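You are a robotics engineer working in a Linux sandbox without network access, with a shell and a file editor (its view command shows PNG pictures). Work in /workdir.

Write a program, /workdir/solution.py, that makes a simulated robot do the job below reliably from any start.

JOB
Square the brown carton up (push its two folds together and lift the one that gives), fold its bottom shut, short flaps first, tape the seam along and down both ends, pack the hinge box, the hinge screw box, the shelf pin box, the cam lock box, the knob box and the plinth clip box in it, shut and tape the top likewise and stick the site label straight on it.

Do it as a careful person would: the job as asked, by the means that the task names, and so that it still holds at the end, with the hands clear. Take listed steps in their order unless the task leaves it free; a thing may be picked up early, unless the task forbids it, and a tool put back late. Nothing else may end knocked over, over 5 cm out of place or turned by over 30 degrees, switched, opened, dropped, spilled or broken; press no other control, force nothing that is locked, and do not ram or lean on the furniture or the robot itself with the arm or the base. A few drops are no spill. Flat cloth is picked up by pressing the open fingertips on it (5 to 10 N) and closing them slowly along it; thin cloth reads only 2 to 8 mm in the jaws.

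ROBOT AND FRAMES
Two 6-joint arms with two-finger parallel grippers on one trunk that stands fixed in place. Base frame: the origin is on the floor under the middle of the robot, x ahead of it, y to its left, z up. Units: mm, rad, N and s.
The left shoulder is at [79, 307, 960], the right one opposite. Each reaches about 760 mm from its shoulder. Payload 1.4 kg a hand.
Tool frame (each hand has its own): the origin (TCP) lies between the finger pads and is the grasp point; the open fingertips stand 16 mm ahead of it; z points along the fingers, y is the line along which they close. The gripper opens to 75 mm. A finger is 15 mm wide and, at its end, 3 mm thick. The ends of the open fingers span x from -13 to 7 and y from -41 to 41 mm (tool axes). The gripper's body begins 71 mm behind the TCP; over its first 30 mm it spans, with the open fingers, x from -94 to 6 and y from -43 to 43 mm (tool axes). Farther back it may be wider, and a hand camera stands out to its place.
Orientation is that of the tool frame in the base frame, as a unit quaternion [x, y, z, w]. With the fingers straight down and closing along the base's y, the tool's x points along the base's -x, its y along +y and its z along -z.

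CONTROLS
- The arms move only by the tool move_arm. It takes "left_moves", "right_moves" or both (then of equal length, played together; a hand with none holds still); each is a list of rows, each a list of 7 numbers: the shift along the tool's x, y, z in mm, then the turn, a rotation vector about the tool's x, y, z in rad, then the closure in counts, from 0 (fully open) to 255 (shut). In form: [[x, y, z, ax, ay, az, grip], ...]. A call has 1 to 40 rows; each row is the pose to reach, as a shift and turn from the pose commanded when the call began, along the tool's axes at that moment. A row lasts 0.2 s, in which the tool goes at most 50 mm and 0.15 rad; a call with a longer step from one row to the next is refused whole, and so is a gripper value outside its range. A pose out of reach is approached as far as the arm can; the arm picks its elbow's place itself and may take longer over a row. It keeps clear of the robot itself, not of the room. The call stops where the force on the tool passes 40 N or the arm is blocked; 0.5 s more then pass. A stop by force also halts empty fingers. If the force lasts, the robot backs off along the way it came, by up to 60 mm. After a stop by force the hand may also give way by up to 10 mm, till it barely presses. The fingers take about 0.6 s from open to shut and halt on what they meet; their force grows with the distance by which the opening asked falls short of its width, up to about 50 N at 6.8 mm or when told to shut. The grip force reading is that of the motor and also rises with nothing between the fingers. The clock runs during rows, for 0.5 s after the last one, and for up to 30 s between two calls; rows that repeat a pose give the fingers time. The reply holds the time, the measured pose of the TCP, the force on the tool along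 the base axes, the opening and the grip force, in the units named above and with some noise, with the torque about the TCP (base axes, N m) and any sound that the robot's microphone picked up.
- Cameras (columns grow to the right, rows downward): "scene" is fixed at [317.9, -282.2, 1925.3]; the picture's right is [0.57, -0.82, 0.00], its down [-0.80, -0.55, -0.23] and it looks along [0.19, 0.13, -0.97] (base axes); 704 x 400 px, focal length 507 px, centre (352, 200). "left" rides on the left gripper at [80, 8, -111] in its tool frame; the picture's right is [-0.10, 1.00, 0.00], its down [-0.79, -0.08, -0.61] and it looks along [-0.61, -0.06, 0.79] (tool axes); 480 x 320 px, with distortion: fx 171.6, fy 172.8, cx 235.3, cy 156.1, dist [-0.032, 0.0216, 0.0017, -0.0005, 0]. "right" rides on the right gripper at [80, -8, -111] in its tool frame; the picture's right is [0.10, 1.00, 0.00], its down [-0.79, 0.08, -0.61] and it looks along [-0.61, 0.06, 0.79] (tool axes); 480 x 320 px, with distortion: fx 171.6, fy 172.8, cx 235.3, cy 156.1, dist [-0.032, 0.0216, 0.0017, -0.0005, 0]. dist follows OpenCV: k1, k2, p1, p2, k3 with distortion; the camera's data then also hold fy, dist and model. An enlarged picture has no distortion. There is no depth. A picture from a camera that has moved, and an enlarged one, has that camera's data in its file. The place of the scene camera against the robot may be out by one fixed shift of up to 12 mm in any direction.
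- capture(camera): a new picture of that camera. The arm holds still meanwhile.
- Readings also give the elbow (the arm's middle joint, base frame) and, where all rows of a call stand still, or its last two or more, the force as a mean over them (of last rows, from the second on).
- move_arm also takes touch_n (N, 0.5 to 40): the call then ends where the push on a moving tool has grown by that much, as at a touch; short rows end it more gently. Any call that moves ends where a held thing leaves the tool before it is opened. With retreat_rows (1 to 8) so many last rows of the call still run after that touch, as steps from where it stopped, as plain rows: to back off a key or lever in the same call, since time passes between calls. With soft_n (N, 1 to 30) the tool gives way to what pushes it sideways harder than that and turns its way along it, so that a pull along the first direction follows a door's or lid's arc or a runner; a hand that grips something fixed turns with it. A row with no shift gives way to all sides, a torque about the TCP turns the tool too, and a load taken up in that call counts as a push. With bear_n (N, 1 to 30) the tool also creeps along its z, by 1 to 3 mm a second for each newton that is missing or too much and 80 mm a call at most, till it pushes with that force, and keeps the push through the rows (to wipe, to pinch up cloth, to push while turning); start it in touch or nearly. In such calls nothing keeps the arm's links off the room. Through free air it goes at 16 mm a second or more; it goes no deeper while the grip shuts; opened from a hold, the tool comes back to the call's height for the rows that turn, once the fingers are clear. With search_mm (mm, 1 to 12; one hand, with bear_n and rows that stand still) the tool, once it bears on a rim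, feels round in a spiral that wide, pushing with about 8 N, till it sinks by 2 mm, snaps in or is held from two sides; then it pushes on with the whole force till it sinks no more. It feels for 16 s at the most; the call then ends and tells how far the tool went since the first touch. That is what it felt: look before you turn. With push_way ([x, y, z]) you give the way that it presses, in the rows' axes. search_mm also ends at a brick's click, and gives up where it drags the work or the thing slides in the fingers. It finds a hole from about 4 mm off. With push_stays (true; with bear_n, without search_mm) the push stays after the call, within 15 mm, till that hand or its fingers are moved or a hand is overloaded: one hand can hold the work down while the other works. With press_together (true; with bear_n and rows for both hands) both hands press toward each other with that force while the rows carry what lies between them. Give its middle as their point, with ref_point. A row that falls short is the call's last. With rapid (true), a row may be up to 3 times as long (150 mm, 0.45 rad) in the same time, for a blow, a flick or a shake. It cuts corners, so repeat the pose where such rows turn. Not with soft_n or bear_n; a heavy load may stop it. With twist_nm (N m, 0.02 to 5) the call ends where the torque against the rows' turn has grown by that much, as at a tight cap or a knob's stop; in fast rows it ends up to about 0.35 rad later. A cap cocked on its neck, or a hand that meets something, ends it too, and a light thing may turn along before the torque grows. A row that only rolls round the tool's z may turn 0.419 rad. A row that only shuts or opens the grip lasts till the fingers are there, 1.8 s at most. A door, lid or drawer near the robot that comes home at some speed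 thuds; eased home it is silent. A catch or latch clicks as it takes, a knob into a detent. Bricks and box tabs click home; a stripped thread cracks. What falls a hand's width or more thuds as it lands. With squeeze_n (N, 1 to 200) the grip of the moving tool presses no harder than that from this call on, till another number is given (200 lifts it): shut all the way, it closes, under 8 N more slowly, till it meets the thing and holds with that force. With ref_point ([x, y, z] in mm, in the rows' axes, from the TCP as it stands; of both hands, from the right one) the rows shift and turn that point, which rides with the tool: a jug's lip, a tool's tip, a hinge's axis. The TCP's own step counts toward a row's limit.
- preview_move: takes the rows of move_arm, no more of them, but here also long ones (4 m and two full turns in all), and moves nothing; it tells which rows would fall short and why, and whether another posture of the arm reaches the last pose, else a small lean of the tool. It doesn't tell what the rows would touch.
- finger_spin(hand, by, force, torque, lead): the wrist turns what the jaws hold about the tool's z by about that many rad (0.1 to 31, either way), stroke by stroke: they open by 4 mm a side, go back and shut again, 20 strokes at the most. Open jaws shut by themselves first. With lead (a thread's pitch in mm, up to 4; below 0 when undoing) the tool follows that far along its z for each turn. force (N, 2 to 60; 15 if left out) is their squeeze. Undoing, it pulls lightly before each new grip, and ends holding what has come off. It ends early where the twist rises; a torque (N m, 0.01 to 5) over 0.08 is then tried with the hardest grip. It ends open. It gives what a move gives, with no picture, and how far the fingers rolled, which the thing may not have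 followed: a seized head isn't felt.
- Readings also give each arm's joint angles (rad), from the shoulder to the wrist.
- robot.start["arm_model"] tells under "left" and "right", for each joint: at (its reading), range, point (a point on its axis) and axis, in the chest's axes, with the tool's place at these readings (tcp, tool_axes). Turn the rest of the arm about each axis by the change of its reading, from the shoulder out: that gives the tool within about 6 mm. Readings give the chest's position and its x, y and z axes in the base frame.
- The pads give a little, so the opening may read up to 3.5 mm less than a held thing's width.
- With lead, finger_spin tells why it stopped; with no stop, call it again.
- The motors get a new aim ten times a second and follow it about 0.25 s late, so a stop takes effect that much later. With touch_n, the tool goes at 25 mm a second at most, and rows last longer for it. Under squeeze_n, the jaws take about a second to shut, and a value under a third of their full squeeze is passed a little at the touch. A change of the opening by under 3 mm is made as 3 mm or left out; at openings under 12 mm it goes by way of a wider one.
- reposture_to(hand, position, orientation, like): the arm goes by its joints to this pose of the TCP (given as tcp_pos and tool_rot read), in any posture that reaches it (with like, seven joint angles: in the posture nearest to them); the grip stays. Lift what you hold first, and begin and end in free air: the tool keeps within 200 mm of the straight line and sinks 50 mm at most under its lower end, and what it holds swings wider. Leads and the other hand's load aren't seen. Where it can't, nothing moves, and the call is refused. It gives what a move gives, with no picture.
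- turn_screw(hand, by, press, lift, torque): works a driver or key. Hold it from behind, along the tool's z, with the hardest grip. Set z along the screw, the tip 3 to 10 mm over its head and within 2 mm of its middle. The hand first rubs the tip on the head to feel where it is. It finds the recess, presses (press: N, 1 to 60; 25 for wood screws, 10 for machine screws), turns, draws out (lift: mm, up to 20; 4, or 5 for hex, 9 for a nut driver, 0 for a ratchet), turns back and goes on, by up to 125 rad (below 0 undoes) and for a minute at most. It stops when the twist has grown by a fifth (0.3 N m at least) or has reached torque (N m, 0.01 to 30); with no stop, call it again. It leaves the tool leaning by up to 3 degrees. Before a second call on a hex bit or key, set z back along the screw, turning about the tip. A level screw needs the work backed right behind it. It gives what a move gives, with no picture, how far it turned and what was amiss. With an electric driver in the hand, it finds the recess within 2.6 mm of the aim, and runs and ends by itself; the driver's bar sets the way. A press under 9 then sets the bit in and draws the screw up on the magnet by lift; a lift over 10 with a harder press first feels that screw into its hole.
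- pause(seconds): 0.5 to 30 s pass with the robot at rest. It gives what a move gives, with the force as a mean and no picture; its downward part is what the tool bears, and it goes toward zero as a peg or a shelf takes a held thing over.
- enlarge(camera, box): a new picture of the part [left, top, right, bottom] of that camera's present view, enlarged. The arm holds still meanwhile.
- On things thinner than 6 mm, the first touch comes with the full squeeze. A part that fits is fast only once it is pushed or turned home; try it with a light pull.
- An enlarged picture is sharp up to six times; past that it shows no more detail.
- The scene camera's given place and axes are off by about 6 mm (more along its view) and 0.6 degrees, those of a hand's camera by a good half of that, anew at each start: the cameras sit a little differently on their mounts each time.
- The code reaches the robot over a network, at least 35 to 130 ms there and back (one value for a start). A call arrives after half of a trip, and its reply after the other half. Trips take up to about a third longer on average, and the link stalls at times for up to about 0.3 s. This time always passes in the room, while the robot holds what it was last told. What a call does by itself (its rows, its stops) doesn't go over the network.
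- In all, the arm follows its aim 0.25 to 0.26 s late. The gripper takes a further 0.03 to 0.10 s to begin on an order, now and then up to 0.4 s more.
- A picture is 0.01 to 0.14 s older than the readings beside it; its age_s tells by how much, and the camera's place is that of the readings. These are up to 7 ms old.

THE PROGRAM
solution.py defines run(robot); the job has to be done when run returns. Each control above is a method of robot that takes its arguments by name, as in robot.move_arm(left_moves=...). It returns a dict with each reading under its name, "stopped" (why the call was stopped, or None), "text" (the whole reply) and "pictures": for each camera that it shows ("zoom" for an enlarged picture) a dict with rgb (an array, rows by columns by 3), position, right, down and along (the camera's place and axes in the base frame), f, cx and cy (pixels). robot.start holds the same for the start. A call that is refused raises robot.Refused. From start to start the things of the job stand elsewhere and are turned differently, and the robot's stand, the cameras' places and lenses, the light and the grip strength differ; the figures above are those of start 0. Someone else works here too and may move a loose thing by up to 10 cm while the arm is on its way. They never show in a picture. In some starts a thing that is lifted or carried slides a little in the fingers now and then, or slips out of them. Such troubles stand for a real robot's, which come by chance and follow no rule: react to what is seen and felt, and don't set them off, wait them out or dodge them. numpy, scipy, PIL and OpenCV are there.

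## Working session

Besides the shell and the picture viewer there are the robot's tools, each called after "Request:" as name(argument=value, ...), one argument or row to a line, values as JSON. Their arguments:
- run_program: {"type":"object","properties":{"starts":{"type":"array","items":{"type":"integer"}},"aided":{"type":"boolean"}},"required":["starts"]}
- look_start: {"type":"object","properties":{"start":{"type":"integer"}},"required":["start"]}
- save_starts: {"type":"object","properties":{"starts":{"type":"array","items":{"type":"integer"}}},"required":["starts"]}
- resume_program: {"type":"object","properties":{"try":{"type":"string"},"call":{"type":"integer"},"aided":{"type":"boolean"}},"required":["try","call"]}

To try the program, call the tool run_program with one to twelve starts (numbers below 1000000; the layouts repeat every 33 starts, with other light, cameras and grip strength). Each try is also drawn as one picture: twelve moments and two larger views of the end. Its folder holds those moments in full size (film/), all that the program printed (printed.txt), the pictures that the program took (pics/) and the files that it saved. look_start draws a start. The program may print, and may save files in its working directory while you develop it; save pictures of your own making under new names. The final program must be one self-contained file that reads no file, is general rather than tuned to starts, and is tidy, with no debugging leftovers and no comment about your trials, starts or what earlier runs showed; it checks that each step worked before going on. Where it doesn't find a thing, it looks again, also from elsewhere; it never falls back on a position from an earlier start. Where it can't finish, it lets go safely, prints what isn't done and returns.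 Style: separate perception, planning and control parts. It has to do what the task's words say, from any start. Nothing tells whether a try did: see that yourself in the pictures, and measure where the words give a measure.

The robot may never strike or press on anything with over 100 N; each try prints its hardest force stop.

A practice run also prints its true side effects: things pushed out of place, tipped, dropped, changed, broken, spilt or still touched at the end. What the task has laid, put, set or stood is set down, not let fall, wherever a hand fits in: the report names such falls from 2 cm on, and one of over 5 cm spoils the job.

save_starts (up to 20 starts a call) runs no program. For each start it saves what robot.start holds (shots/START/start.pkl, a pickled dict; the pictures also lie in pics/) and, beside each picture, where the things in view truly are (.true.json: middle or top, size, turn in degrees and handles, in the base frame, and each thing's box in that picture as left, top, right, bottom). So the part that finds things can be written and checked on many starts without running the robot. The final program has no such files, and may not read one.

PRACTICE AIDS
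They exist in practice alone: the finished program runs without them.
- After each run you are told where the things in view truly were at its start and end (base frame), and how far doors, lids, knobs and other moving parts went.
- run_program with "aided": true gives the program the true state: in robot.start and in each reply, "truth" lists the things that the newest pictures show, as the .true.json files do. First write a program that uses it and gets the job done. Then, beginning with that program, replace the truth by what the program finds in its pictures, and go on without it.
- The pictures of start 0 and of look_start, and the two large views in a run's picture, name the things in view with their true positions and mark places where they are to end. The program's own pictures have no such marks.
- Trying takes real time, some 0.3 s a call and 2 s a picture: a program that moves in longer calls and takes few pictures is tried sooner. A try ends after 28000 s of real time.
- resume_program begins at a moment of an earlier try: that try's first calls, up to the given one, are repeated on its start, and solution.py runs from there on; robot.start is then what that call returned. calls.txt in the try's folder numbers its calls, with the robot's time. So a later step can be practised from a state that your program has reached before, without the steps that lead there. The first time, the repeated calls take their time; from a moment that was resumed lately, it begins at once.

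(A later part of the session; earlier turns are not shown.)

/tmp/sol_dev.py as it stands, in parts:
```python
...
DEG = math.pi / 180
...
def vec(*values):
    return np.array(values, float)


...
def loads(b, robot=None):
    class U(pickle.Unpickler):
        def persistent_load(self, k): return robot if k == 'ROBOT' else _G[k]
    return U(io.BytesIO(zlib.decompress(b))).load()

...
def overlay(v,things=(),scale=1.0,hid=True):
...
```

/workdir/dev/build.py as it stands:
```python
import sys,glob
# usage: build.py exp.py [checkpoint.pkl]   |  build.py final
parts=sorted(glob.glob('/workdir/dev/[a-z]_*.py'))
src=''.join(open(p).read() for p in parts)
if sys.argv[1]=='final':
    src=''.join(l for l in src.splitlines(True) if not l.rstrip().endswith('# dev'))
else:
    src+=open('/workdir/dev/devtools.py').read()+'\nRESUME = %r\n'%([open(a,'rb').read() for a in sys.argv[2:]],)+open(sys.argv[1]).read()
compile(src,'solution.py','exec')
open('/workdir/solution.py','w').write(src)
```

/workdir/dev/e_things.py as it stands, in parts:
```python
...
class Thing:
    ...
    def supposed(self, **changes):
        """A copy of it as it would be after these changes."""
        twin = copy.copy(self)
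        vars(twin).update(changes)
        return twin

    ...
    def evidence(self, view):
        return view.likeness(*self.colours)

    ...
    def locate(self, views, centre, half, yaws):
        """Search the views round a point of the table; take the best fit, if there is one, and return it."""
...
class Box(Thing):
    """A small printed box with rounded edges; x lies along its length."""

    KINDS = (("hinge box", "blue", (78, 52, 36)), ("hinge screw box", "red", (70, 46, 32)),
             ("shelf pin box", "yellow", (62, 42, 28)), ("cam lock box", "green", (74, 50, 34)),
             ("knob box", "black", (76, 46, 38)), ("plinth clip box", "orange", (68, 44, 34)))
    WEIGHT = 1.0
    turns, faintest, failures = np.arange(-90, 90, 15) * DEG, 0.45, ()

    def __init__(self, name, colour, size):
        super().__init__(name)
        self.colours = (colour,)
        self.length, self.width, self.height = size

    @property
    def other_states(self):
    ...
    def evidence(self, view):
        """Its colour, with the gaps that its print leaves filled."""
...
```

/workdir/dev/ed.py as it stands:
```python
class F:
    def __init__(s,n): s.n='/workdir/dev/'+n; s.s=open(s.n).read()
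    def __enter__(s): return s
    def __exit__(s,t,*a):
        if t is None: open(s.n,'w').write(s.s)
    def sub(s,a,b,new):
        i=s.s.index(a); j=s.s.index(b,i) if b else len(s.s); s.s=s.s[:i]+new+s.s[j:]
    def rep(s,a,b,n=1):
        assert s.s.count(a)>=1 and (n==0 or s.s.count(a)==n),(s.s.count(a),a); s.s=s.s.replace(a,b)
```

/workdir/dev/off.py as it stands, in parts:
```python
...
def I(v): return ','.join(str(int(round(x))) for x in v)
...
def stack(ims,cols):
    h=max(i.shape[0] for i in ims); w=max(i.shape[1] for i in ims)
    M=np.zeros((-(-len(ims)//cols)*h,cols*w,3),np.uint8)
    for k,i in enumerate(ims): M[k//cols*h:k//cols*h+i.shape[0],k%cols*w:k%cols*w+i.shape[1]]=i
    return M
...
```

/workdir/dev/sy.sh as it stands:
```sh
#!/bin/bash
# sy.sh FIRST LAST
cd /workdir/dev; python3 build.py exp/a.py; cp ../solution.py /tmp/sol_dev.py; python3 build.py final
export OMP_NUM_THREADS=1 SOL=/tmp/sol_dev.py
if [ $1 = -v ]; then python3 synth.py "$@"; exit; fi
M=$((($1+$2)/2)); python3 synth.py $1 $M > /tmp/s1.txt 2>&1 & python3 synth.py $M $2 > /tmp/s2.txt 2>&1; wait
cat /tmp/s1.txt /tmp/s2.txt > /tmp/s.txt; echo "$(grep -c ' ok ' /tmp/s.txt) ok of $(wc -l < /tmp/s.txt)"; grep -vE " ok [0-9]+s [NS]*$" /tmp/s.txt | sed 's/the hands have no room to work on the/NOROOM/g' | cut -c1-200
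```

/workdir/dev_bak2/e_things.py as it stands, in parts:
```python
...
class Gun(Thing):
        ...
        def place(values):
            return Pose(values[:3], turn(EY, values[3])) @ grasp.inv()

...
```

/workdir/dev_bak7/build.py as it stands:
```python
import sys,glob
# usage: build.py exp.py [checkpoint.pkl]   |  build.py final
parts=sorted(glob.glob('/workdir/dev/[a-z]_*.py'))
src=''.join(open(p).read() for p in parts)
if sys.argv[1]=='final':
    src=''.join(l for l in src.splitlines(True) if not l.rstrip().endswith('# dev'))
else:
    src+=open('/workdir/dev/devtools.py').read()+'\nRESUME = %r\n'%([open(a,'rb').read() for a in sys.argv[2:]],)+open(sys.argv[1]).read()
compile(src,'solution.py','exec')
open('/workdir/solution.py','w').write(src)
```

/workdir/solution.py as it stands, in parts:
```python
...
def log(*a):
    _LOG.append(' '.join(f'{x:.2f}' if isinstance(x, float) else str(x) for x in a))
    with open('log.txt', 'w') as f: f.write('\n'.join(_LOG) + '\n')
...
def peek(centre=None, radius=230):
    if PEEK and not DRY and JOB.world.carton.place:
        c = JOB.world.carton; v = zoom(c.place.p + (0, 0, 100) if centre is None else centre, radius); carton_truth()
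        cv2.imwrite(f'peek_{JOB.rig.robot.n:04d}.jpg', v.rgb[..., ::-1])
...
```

Request:
resume_program(
  try="102_start25",
  call=287,
  aided=true,
)

```text
start 25: the program ran to its end; ended at 749 s after 181 calls; force stops 0; side effects: none; picture: runs/106_start25/film.png
truly, at the start (base frame, mm): brown carton middle [494.0, -270.0, 742.0], turned -64.0 degrees; hinge box middle [511.0, 164.0, 758.0], turned -2.0 degrees; brown carton inside top [454.0, -289.0, 828.0], turned -64.0 degrees; hinge screw box middle [430.0, 43.0, 756.0], turned -86.0 degrees; shelf pin box middle [421.0, -82.0, 754.0], turned -172.0 degrees; cam lock box middle [696.0, 132.0, 757.0], turned -70.0 degrees; knob box middle [533.0, 63.0, 759.0], turned -69.0 degrees; plinth clip box middle [562.0, -29.0, 757.0], turned -83.0 degrees; site label middle [677.0, -7.0, 815.0], turned -117.0 degrees; brown carton left bottom flap middle [398.0, -278.0, 749.0], turned to 0.0 degrees (shut 90.0, open 0.0); brown carton front bottom flap middle [410.0, -311.0, 742.0], turned to 0.0 degrees (shut 90.0, open 0.0); brown carton left wall middle [479.0, -238.0, 749.0], turned to 2.0 degrees (shut 90.0, open 0.0); brown carton left top flap middle [560.0, -199.0, 749.0], turned to 0.0 degrees (shut 90.0, open 0.0); brown carton back bottom flap middle [485.0, -464.0, 752.0], turned to 0.0 degrees (shut 90.0, open 0.0); brown carton front top flap middle [579.0, -229.0, 742.0], turned to 0.0 degrees (shut 90.0, open 0.0); brown carton back wall middle [569.0, -422.0, 752.0], turned to 178.0 degrees (shut 90.0, open 0.0)
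truly, at the end (base frame, mm): brown carton middle [542.0, -267.0, 792.0], turned -66.0 degrees; hinge box middle [463.0, -380.0, 765.0], turned -155.0 degrees; brown carton inside top [463.0, -302.0, 748.0], turned -66.0 degrees; hinge screw box middle [527.0, -359.0, 763.0], turned -156.0 degrees; shelf pin box middle [438.0, -313.0, 758.0], turned -153.0 degrees; cam lock box middle [499.0, -308.0, 800.0], turned -157.0 degrees; knob box middle [488.0, -291.0, 765.0], turned -156.0 degrees; plinth clip box middle [440.0, -322.0, 796.0], turned -158.0 degrees; site label middle [677.0, -7.0, 815.0], turned -117.0 degrees; brown carton back top flap middle [386.0, -341.0, 886.0], turned to 0.5 degrees (shut 90.0, open 0.0); brown carton front top flap middle [542.0, -267.0, 886.0], turned to -0.1 degrees (shut 90.0, open 0.0); brown carton right top flap middle [513.0, -416.0, 882.0], turned to -0.0 degrees (shut 90.0, open 0.0); brown carton left top flap middle [414.0, -192.0, 882.0], turned to -1.3 degrees (shut 90.0, open 0.0); brown carton back wall middle [385.0, -341.0, 792.0], turned to 91.7 degrees (shut 90.0, open 0.0); brown carton right wall middle [513.0, -416.0, 792.0], turned to 88.3 degrees (shut 90.0, open 0.0); brown carton left wall middle [415.0, -193.0, 792.0], turned to 88.3 degrees (shut 90.0, open 0.0)
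truly, parts that move: brown carton left bottom flap turns from 90 (shut) to 0 (open) degrees: 0 at the start, 0 to 90 on the way, 89.9 at the end; brown carton front bottom flap turns from 90 (shut) to 0 (open) degrees: 0 at the start, 0 to 90.2 on the way, 90.1 at the end; brown carton left wall turns from 90 (shut) to 0 (open) degrees: 2 at the start, 2 to 88.3 on the way, 88.3 at the end; brown carton left top flap turns from 90 (shut) to 0 (open) degrees: 0 at the start, -4.3 to 0 on the way, -1.3 at the end; brown carton back bottom flap turns from 90 (shut) to 0 (open) degrees: 0 at the start, 0 to 90.3 on the way, 90.2 at the end; brown carton front top flap turns from 90 (shut) to 0 (open) degrees: 0 at the start, -2.7 to 1.4 on the way, -0.1 at the end; brown carton back wall turns from 90 (shut) to 0 (open) degrees: 178 at the start, 91.7 to 178 on the way, 91.7 at the end; brown carton right top flap turns from 90 (shut) to 0 (open) degrees: -0 at the start, -0 to -0 on the way, -0 at the end
The carton is packed, taped and labelled.
```

```bash
cd /workdir; head -12 runs/106_start25/log.txt | cut -c1-200; grep "plan\|TROUBLE\|!!" runs/106_start25/log.txt | tr '\n' ';'; tail -22 runs/106_start25/log.txt | cut -c1-200
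```

```text
plan StandUp(35 75 90) 1.00
[293]  saw carton by srl [0.4, 0.89] at 525,-277/6 moved 0,1/0.1 spread 92 flaps 1,1,0,-2
[302]  saw carton by srl [0.34, 0.85] at 455,-310/24 moved -15,-10/-0.3 spread 93 flaps -3,-1,0,1
[302]  saw carton by srl [0.23, 0.64] at 492,-303/24 moved -33,-26/18.7 spread 83 flaps 8,-4,3,-2
    truth: carton 530,-273,792 yaw -66.0 tilt 90, bw 92, fbf 90, lw 88, rw 88
== checkpoint 12 call 303 t494 -> straighten
plan Drag(90) 1.00
[307]  saw carton by srl [0.35, 0.87] at 455,-310/24 moved 0,0/0.2 spread 93 flaps -3,-2,1,0
[315]  saw carton by srl [0.35, 0.89] at 470,-302/24 moved 0,-2/-0.2 spread 93 flaps -4,-2,0,-1
    truth: carton 545,-266,792 yaw -66.0 tilt 90, bbf 90, bw 92, lw 88, rw 88
== checkpoint 13 call 316 t508 -> pack
plan StandUp(35 75 90) 1.00;plan Drag(90) 1.00;plan BoxGrasp(84 20 0) 1.00;plan BoxGrasp(55 20 0) 1.00;plan Stow(0) 1.00;plan BoxGrasp(55 20 0) 1.00;plan Stow(0) 1.00;plan BoxGrasp(60 20 0) 1.00;plan BoxGrasp(84 20 0) 1.00;plan Stow(7) 1.00;plan BoxGrasp(72 20 -20) 1.00;plan BoxGrasp(84 20 0) 1.00;plan Stow(7) 1.00;plan BoxGrasp(60 20 0) 1.00;plan BoxGrasp(84 20 0) 1.00;plan Stow(7) 1.00;plan BoxGrasp(39 12 0) 0.36;plan BoxGrasp(84 20 0) 1.00;plan Stow(7) 1.00;[434]  saw carton by srl [0.27, 0.94] at 469,-302/24 moved 0,0/0.0 spread 92 flaps -5,0,-1,2
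[436] down | r tip 452,-325,795 lag 0,1,1 push 0,0,-1 g43.0
   off [1.5 0.2 0.7]
   missing False slot 450,-326,785 -66 ([445.0, -322.0, 796.0], -156.0, 13)
plan BoxGrasp(39 12 0) 0.36
[441]  saw cam lock box by sl [0.47, 0.54] at 709,131/18 moved 10,-1/-2.0
[441]  saw cam lock box by sl [0.41, 0.44, np.float64(1.8)] at 705,142/16 moved 5,10/-3.8
[443]  saw cam lock box by sl [0.46, 0.55] at 709,131/18 moved 10,-1/-1.8
[443]  saw cam lock box by sl [0.39, 0.53, np.float64(2.5)] at 676,129/34 moved -23,-3/13.9
[446] lifted | l tip 705,128,834 lag -7,-1,-4 push 0,0,1 g49.2
[451]  saw cam lock box by sl [0.49, 1.0] at 407,0/-0 moved -13,0/-0.3
[451]  saw cam lock box by sl [0.37, 0.78, np.float64(2.0)] at 365,2/-3 moved -55,2/-3.2
plan BoxGrasp(84 20 0) 1.00
[456]  saw cam lock box by srl [0.49, 1.0] at 409,0/-0 moved 3,0/-0.1
[456]  saw cam lock box by srl [0.42, 0.5] at 409,9/0 moved 2,9/0.5
[459] lifted | r tip 407,-1,817 lag -3,-2,-9 push 0,0,2 g49.2
plan Stow(7) 1.00
[463]  saw carton by srl [0.26, 0.95] at 469,-302/24 moved 0,0/-0.0 spread 92 flaps -5,0,-1,1
[465] down | r tip 501,-304,798 lag -2,-1,1 push 0,0,-1 g49.2
   off [-0.  -0.8  0.8]
   missing False slot 502,-303,787 -66 ([499.0, -308.0, 800.0], -157.0, 3)
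== checkpoint 14 call 468 t749
```

```bash
cd /workdir/dev; cat > q6.py <<'E'
exec(open('/workdir/dev/off.py').read())
t,vs=loads(open('/workdir/runs/106_start25/saw_0441.pkl','rb').read())
t.width,t.height=50,34
print(I(t.place.p),t.place.yaw/DEG)
a=[overlay(v,[t],400/v.size[1]) for v in vs]
fit=t.locate(vs,t.place.p,(25,25),t.place.yaw+vec(0,-6,6)*DEG)
b=[overlay(v,[t],400/v.size[1]) for v in vs]
e=[cv2.resize((np.dstack([t.evidence(v)]*3)*255).astype('u1'),None,fx=400/v.size[1],fy=400/v.size[1]) for v in vs]
cv2.imwrite('/tmp/m.jpg',stack([a[1],b[1],e[1],b[0]],2))
E
python3 q6.py; sed -n 1,89p e_things.py; sed -n 120,222p d_vision.py
```

```text
699,132,743 19.786586198524333
  saw cam lock box by sl [0.47, 0.54] at 709,131/18 moved 10,-1/-2.0


# ======================================================================================
# Perception: the things of the job
# ======================================================================================

TABLE_HEIGHT = 740.0


class Thing:
    """Something on the table. Its place is a level frame on the table, or None while unknown."""

    colours = ()
    spacing, grid, enough, vaguest, height_doubt = 4.0, 3.0, 0.45, 2.0, 0.1
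    strays, turns = 140, np.arange(-48, 49, 8) * DEG
    loose, fallen, taken_from, other_states = True, False, None, ()

    def __init__(self, name, solids=()):
        self.name, self.shape, self.place = name, list(solids), None

    @property
    def home(self):
        return self.taken_from or self.place

    def solids(self):
        """Convex solids, as corners in the frame of its place, that make up what is seen of it."""
        return self.shape

    def corners(self):
        return self.place @ np.vstack(self.solids())

    def blocks(self):
        corners = np.vstack(self.solids())
        return [Block(self.place, corners.min(0), corners.max(0))]

    def supposed(self, **changes):
        """A copy of it as it would be after these changes."""
        twin = copy.copy(self)
        vars(twin).update(changes)
        return twin

    def fell(self, place):
        """It has got out of a hand, and lies at about this place."""
        self.loose, self.fallen, self.place = True, True, place

    def evidence(self, view):
        return view.likeness(*self.colours)

    def fit(self, sights, frame):
        def solids_of(values):
            x, y, yaw, z = values
            return [Pose.flat(x, y, z, yaw) @ solid for solid in self.solids()]
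        return fit_shape(sights, solids_of, (*frame.p[:2], frame.yaw, frame.p[2]), (30, 30, 0.5, self.height_doubt),
                         spacing=self.spacing)

    def adopt(self, values, height):
        self.place = Pose.flat(*values[:2], height, values[2])

    def sights(self, views):
        return [(view, self.evidence(view)) for view in views]

    def spot(self, views, centre, half, yaws):
        """Search a wide part of the table and take the best match as its rough place; False if there is none."""
        score, place = search_shape(self.sights(views), self.solids(), centre, half, yaws, 1.5 * self.grid)[0]
        self.place = place if score > 0.0 else None
        self.last = round(score, 2)  # dev
        return self.place is not None

    def more_seeds(self, seeds):
        """Further places to start a fit from, if those that the search liked best gave no good one."""
        return [self.place]

    def locate(self, views, centre, half, yaws):
        """Search the views round a point of the table; take the best fit, if there is one, and return it."""
        sights = self.sights(views)
        found = search_shape(sights, self.solids(), centre, half, yaws, self.grid)
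        seeds = [frame for score, frame in found if score > 0.05]
        fits = [self.fit(sights, frame) for frame in seeds[:3]]
        if all(fit.agreement < 0.8 for fit in fits):
            fits += [self.fit(sights, frame) for frame in self.more_seeds(seeds)]
        last = [round(float(x), 2) for x in (found[0][0], *sorted([fit.agreement for fit in fits])[-1:])]; was = self.place  # dev
        best = max(fits, key=lambda fit: fit.agreement, default=None)
        if best:
            self.adopt(best.values, centre[2])
            last += [round(best.spread[:2].max(), 1)] * bool(best.spread[:2].max() > 1.5)  # dev
        seen(self, was, views, last, fits)  # dev
        return best


        points = plane_grid(Pose(centre + EZ * height), np.add(half, span * step), step)
        votes = voters = 0
        for view, evidence in sights:
            pixels = view.project(points)
            seen = 1 - sample(view.hidden, pixels, 1.0)
            votes, voters = votes + seen * (sample(evidence, pixels) - 0.4), voters + seen
        votes = votes / np.maximum(voters, max(1.0, len(sights) / 3))
        scores.append([])
        for yaw in yaws:
            inside = np.zeros((2 * span + 1,) * 2, np.float32)
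            for outline in outlines:
                fill_hull(inside, outline @ turn(EZ, yaw)[:2, :2].T / step + span)
            around = cv2.dilate(inside, np.ones((7, 7), np.uint8)) - inside
            kernel = inside / max(inside.sum(), 1) - 0.5 * around / max(around.sum(), 1)
            scores[-1].append(cv2.filter2D(votes, -1, kernel, borderType=cv2.BORDER_CONSTANT)[span:-span, span:-span])
    found = []
    for yaw, table in zip(yaws, np.mean(scores, 0)):
        _, score, _, place = cv2.minMaxLoc(table)
        shift = (place - (vec(*table.shape[::-1]) - 1) / 2) * step
        found.append((score, Pose.flat(*(centre[:2] + shift), centre[2], yaw)))
    return sorted(found, key=lambda entry: -entry[0])


class Marks:
    """Points along the outline of convex solids, and where the evidence ends near each of them."""

    def __init__(self, view, evidence, solids, reach, spacing):
        self.view = view
        corners = np.vstack(solids)
        pixels, cover = view.project(corners), np.zeros_like(view.hidden)
        ends, shares, first = [(0, 1)], [0.5], 0
        for solid in solids:
            own = pixels[first:first + len(solid)]
            fill_hull(cover, own)
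            hull = cv2.convexHull(own.astype(np.float32), returnPoints=False)[:, 0] + first
            for a, b in zip(hull, np.roll(hull, -1)):
                length = np.linalg.norm(pixels[b] - pixels[a]) * view.mm_per_pixel(corners[a])
                count = min(round(length / spacing), 60)
                ends += [(a, b)] * count
                shares += [(k + 0.5) / count for k in range(count)]
            first += len(solid)
        self.ends, self.shares = np.array(ends), np.array(shares)[:, None]
        points = self.points(corners)
        along = pixels[self.ends[:, 1]] - pixels[self.ends[:, 0]]
        normals = along[:, ::-1] * (1, -1) / (np.linalg.norm(along, axis=1, keepdims=True) + 1e-9)
        marks, scale = view.project(points), view.mm_per_pixel(points)[:, None]
        offsets = np.arange(-reach - 4, reach + 4.1, 0.5)
        lines = marks[:, None] + (normals / scale)[:, None] * offsets[:, None]
        covered = sample(view.hidden, lines, 1.0) > 0.1
        keep = (sample(cover, (marks + 2.5 * normals)[None])[0] < 0.5) & (scale[:, 0] * view.f[0] > 40)
        keep &= ~covered[:, np.abs(offsets) <= 3].any(1) & (np.arange(len(keep)) > 0)
        falls = -ndimage.gaussian_filter1d(sample(evidence, lines), 2.5, axis=1, order=1) * 6.3
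        falls[ndimage.maximum_filter1d(covered, 9, axis=1)] = 0
        peaks = falls * (falls == ndimage.maximum_filter1d(falls, 5, axis=1))
        best = np.argmax(peaks * (1 - 0.5 * np.abs(offsets) / (reach + 2)), axis=1)[keep]
        crest = np.maximum(falls[keep] - 0.7 * falls[keep, best, None], 1e-9)
        crest = crest * (np.abs(offsets - offsets[best, None]) < 3)
        self.ends, self.shares, self.normals = self.ends[keep], self.shares[keep], (normals * scale)[keep]
        self.found = np.sum(lines[keep] * crest[..., None], 1) / crest.sum(1, keepdims=True)
        self.strong = falls[keep, best] > 0.25

    def points(self, corners):
        return corners[self.ends[:, 0]] * (1 - self.shares) + corners[self.ends[:, 1]] * self.shares

    def misses(self, corners):
        """How many millimetres the outline of these corners lies outside each clear edge."""
        return np.sum((self.view.project(self.points(corners)) - self.found) * self.normals, 1)[self.strong]


Fit = collections.namedtuple("Fit", "values agreement spread")


def fit_shape(sights, solids_of, values, leeway, reaches=(10, 5, 3), spacing=8.0):
    """Adjust a shape's values till its outline lies on the evidence in each (view, evidence) pair.

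    The fit tells the share of the visible outline that agrees, and how well each value is known.
    """
    start = values = np.array(values, float)
    leeway = np.array(leeway, float)
    for reach in reaches:
        solids = solids_of(values)
        marks = [Marks(view, evidence, solids, reach, spacing) for view, evidence in sights]

        def misses(trial):
            corners = np.vstack(solids_of(trial))
            return np.concatenate([mark.misses(corners) for mark in marks])

        missed = misses(values)
        slopes = np.column_stack([misses(values + nudge) - missed for nudge in np.diag(leeway) / 100]) * 100
        step, knowledge = robust_step(slopes, missed, (values - start) / leeway, max(1.0, reach / 4))
        values = values + step * leeway
    agreeing = np.sum(np.abs(misses(values)) < 2.5) / max(sum(len(mark.strong) for mark in marks), 12)
    return Fit(values, agreeing, np.sqrt(np.diag(np.linalg.inv(knowledge))) * leeway)


def robust_step(slopes, misses, strays, tolerance):
    """The step that removes the misses, outliers aside, and keeps the values near their prior."""
    step = np.zeros(len(strays))
    for widening in (4, 2, 1, 1):
        weights = 0.25 / (1 + ((misses + slopes @ step) / (tolerance * widening)) ** 2)
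        knowledge = slopes.T @ (slopes * weights[:, None]) + np.eye(len(step))
        step = -np.linalg.solve(knowledge, slopes.T @ (weights * misses) + strays)
    return step, knowledge
```

View /tmp/m.jpg

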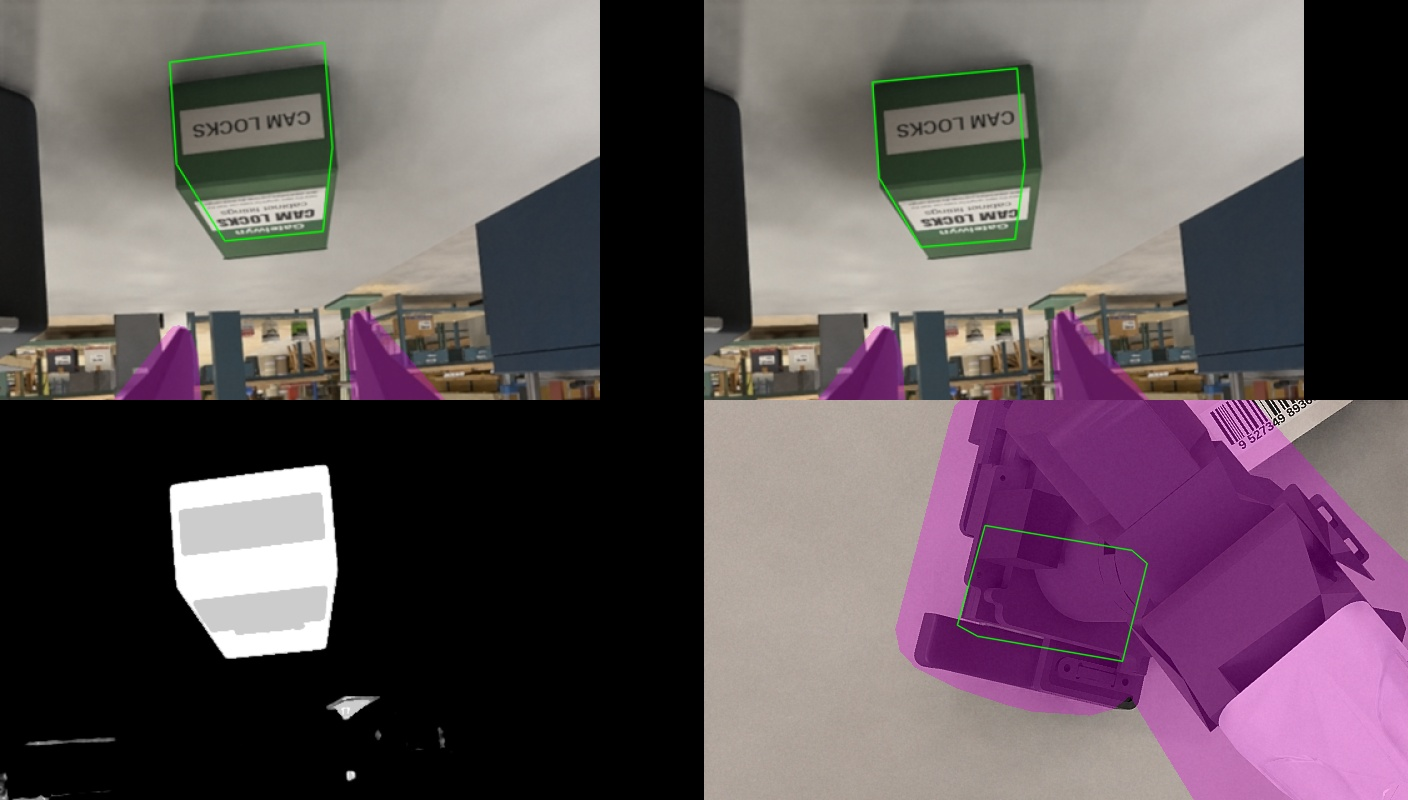

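```bash
cd /workdir/dev; cat > q6.py <<'E'
exec(open('/workdir/dev/off.py').read())
def seen(*a): pass
rows=[]
for f in sorted(glob.glob('/workdir/runs/106*/saw_*.pkl')+glob.glob('/workdir/runs/098_start[45][0-9]/saw_0[34]*.pkl')+glob.glob('/workdir/runs/102_start[236]*/saw_0[34]*.pkl')):
    try: t,vs=loads(open(f,'rb').read())
    except Exception as e: continue
    if not isinstance(t,Box): continue
    size=[k[2] for k in Box.KINDS if k[0]==t.name][0]; out=[]
    for hd in (0.1,3.0):
        r=[]
        for wh in (size[1:],size[:0:-1]):
            s=t.supposed(width=wh[0],height=wh[1],height_doubt=hd)
            fit=s.locate(vs,t.place.p,(25,25),t.place.yaw+vec(0,-6,6)*DEG); r.append(fit)
        out+=[r[0].agreement,r[1].agreement,r[0].spread[:2].max(),math.dist(r[0].values[:2],t.place.p[:2]),r[0].values[3]-t.place.p[2]]
    rows.append(out)
    if out[0]<.8 or out[5]<.8 or out[6]>out[5]-.1 or out[7]>1.6: print(f[14:],t.name,np.round(out,2).tolist())
R=np.array(rows); np.set_printoptions(precision=2); print(len(R),R.mean(0),np.percentile(R,95,axis=0))
E
OMP_NUM_THREADS=1 python3 q6.py
```

```text
098_start44/saw_0328.pkl hinge screw box [0.72, 0.42, 0.37, 0.51, -0.0, 0.9, 0.51, 0.44, 0.43, -3.39]
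098_start52/saw_0388.pkl knob box [0.79, 0.49, 0.52, 0.52, -0.0, 0.76, 0.67, 0.59, 0.39, -0.63]
098_start53/saw_0316.pkl hinge box [0.0, 0.0, 30.0, 0.0, 0.0, 0.0, 0.0, 30.0, 0.0, 0.0]
098_start53/saw_0319.pkl hinge box [0.0, 0.0, 30.0, 0.0, 0.0, 0.0, 0.0, 30.0, 0.0, 0.0]
102_start28/saw_0360.pkl shelf pin box [0.0, 0.0, 30.0, 0.0, 0.0, 0.0, 0.0, 30.0, 0.0, 0.0]
102_start28/saw_0362.pkl shelf pin box [0.0, 0.0, 30.0, 0.0, 0.0, 0.0, 0.0, 30.0, 0.0, 0.0]
102_start28/saw_0368.pkl shelf pin box [0.0, 0.01, 30.0, 0.0, 0.0, 0.0, 0.01, 30.0, 0.0, 0.0]
102_start31/saw_0304.pkl hinge screw box [0.65, 0.65, 1.51, 0.46, -0.0, 0.65, 0.65, 4.53, 0.67, -0.17]
102_start31/saw_0327.pkl hinge box [0.0, 0.01, 30.0, 0.0, 0.0, 0.0, 0.01, 30.0, 0.0, 0.0]
102_start31/saw_0329.pkl hinge box [0.0, 0.01, 30.0, 0.0, 0.0, 0.0, 0.01, 30.0, 0.0, 0.0]
102_start6/saw_0304.pkl hinge box [0.3, 0.53, 2.09, 45.33, -0.0, 0.31, 0.51, 2.11, 45.61, -0.25]
102_start6/saw_0307.pkl hinge box [0.27, 0.44, 2.24, 39.48, -0.0, 0.27, 0.4, 2.19, 40.1, -0.24]
106_start25/saw_0441.pkl cam lock box [0.54, 0.44, 0.86, 9.93, 0.01, 1.0, 0.48, 1.26, 3.13, 9.34]
106_start25/saw_0443.pkl cam lock box [0.55, 0.44, 0.83, 9.77, 0.01, 1.0, 0.48, 1.28, 2.03, 8.53]
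202 [0.94 0.54 1.49 2.93 0.   0.94 0.59 1.65 3.   1.05] [1.   0.71 0.94 9.74 0.02 1.   0.77 1.58 7.91 3.41]
```

```bash
cd /workdir/dev; sed -i 's/for hd in (0.1,3.0)/for hd in (0.1,2.0)/' q6.py; OMP_NUM_THREADS=1 python3 q6.py | grep -v "30.0"; python3 - <<'E'
exec(open('/workdir/dev/ed.py').read())
with F('e_things.py') as f:
    f.rep("turns, faintest, failures = np.arange(-90, 90, 15) * DEG, 0.45, ()","turns, faintest, height_doubt, failures = np.arange(-90, 90, 15) * DEG, 0.45, 2.0, ()")
E
./sy.sh 0 33; python3 build.py final; cd ..; grep -c "# dev\|log(\|peek(" solution.py; awk 'length>120{print FILENAME": "FNR": "length}' solution.py; wc -l solution.py
```

```text
098_start44/saw_0328.pkl hinge screw box [0.72, 0.42, 0.37, 0.51, -0.0, 0.91, 0.43, 0.44, 0.44, -3.2]
098_start52/saw_0388.pkl knob box [0.79, 0.49, 0.52, 0.52, -0.0, 0.77, 0.66, 0.58, 0.34, -0.49]
102_start31/saw_0304.pkl hinge screw box [0.65, 0.65, 1.51, 0.46, -0.0, 0.65, 0.65, 3.17, 0.55, -0.08]
102_start6/saw_0304.pkl hinge box [0.3, 0.53, 2.09, 45.33, -0.0, 0.3, 0.52, 2.11, 45.5, -0.24]
102_start6/saw_0307.pkl hinge box [0.27, 0.44, 2.24, 39.48, -0.0, 0.27, 0.44, 2.2, 40.02, -0.22]
106_start25/saw_0441.pkl cam lock box [0.54, 0.44, 0.86, 9.93, 0.01, 1.0, 0.48, 1.35, 1.6, 8.19]
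106_start25/saw_0443.pkl cam lock box [0.55, 0.44, 0.83, 9.77, 0.01, 1.0, 0.46, 1.33, 0.74, 7.57]
202 [0.94 0.54 1.49 2.93 0.   0.94 0.57 1.63 2.94 0.85] [1.   0.71 0.94 9.74 0.02 1.   0.76 1.54 7.91 2.77]
30 ok of 30
1
3325 solution.py
```

```bash
cd /workdir; grep -n "# dev\|log(\|peek(" solution.py; python3 -m pyflakes solution.py 2>&1 | head
```

```text
505:        logs = np.log((cv2.GaussianBlur(self.rgb.astype(np.float32), (0, 0), 0.7) + 8) / np.float32(self.white + 8))
python3.13: No module named pyflakes
```

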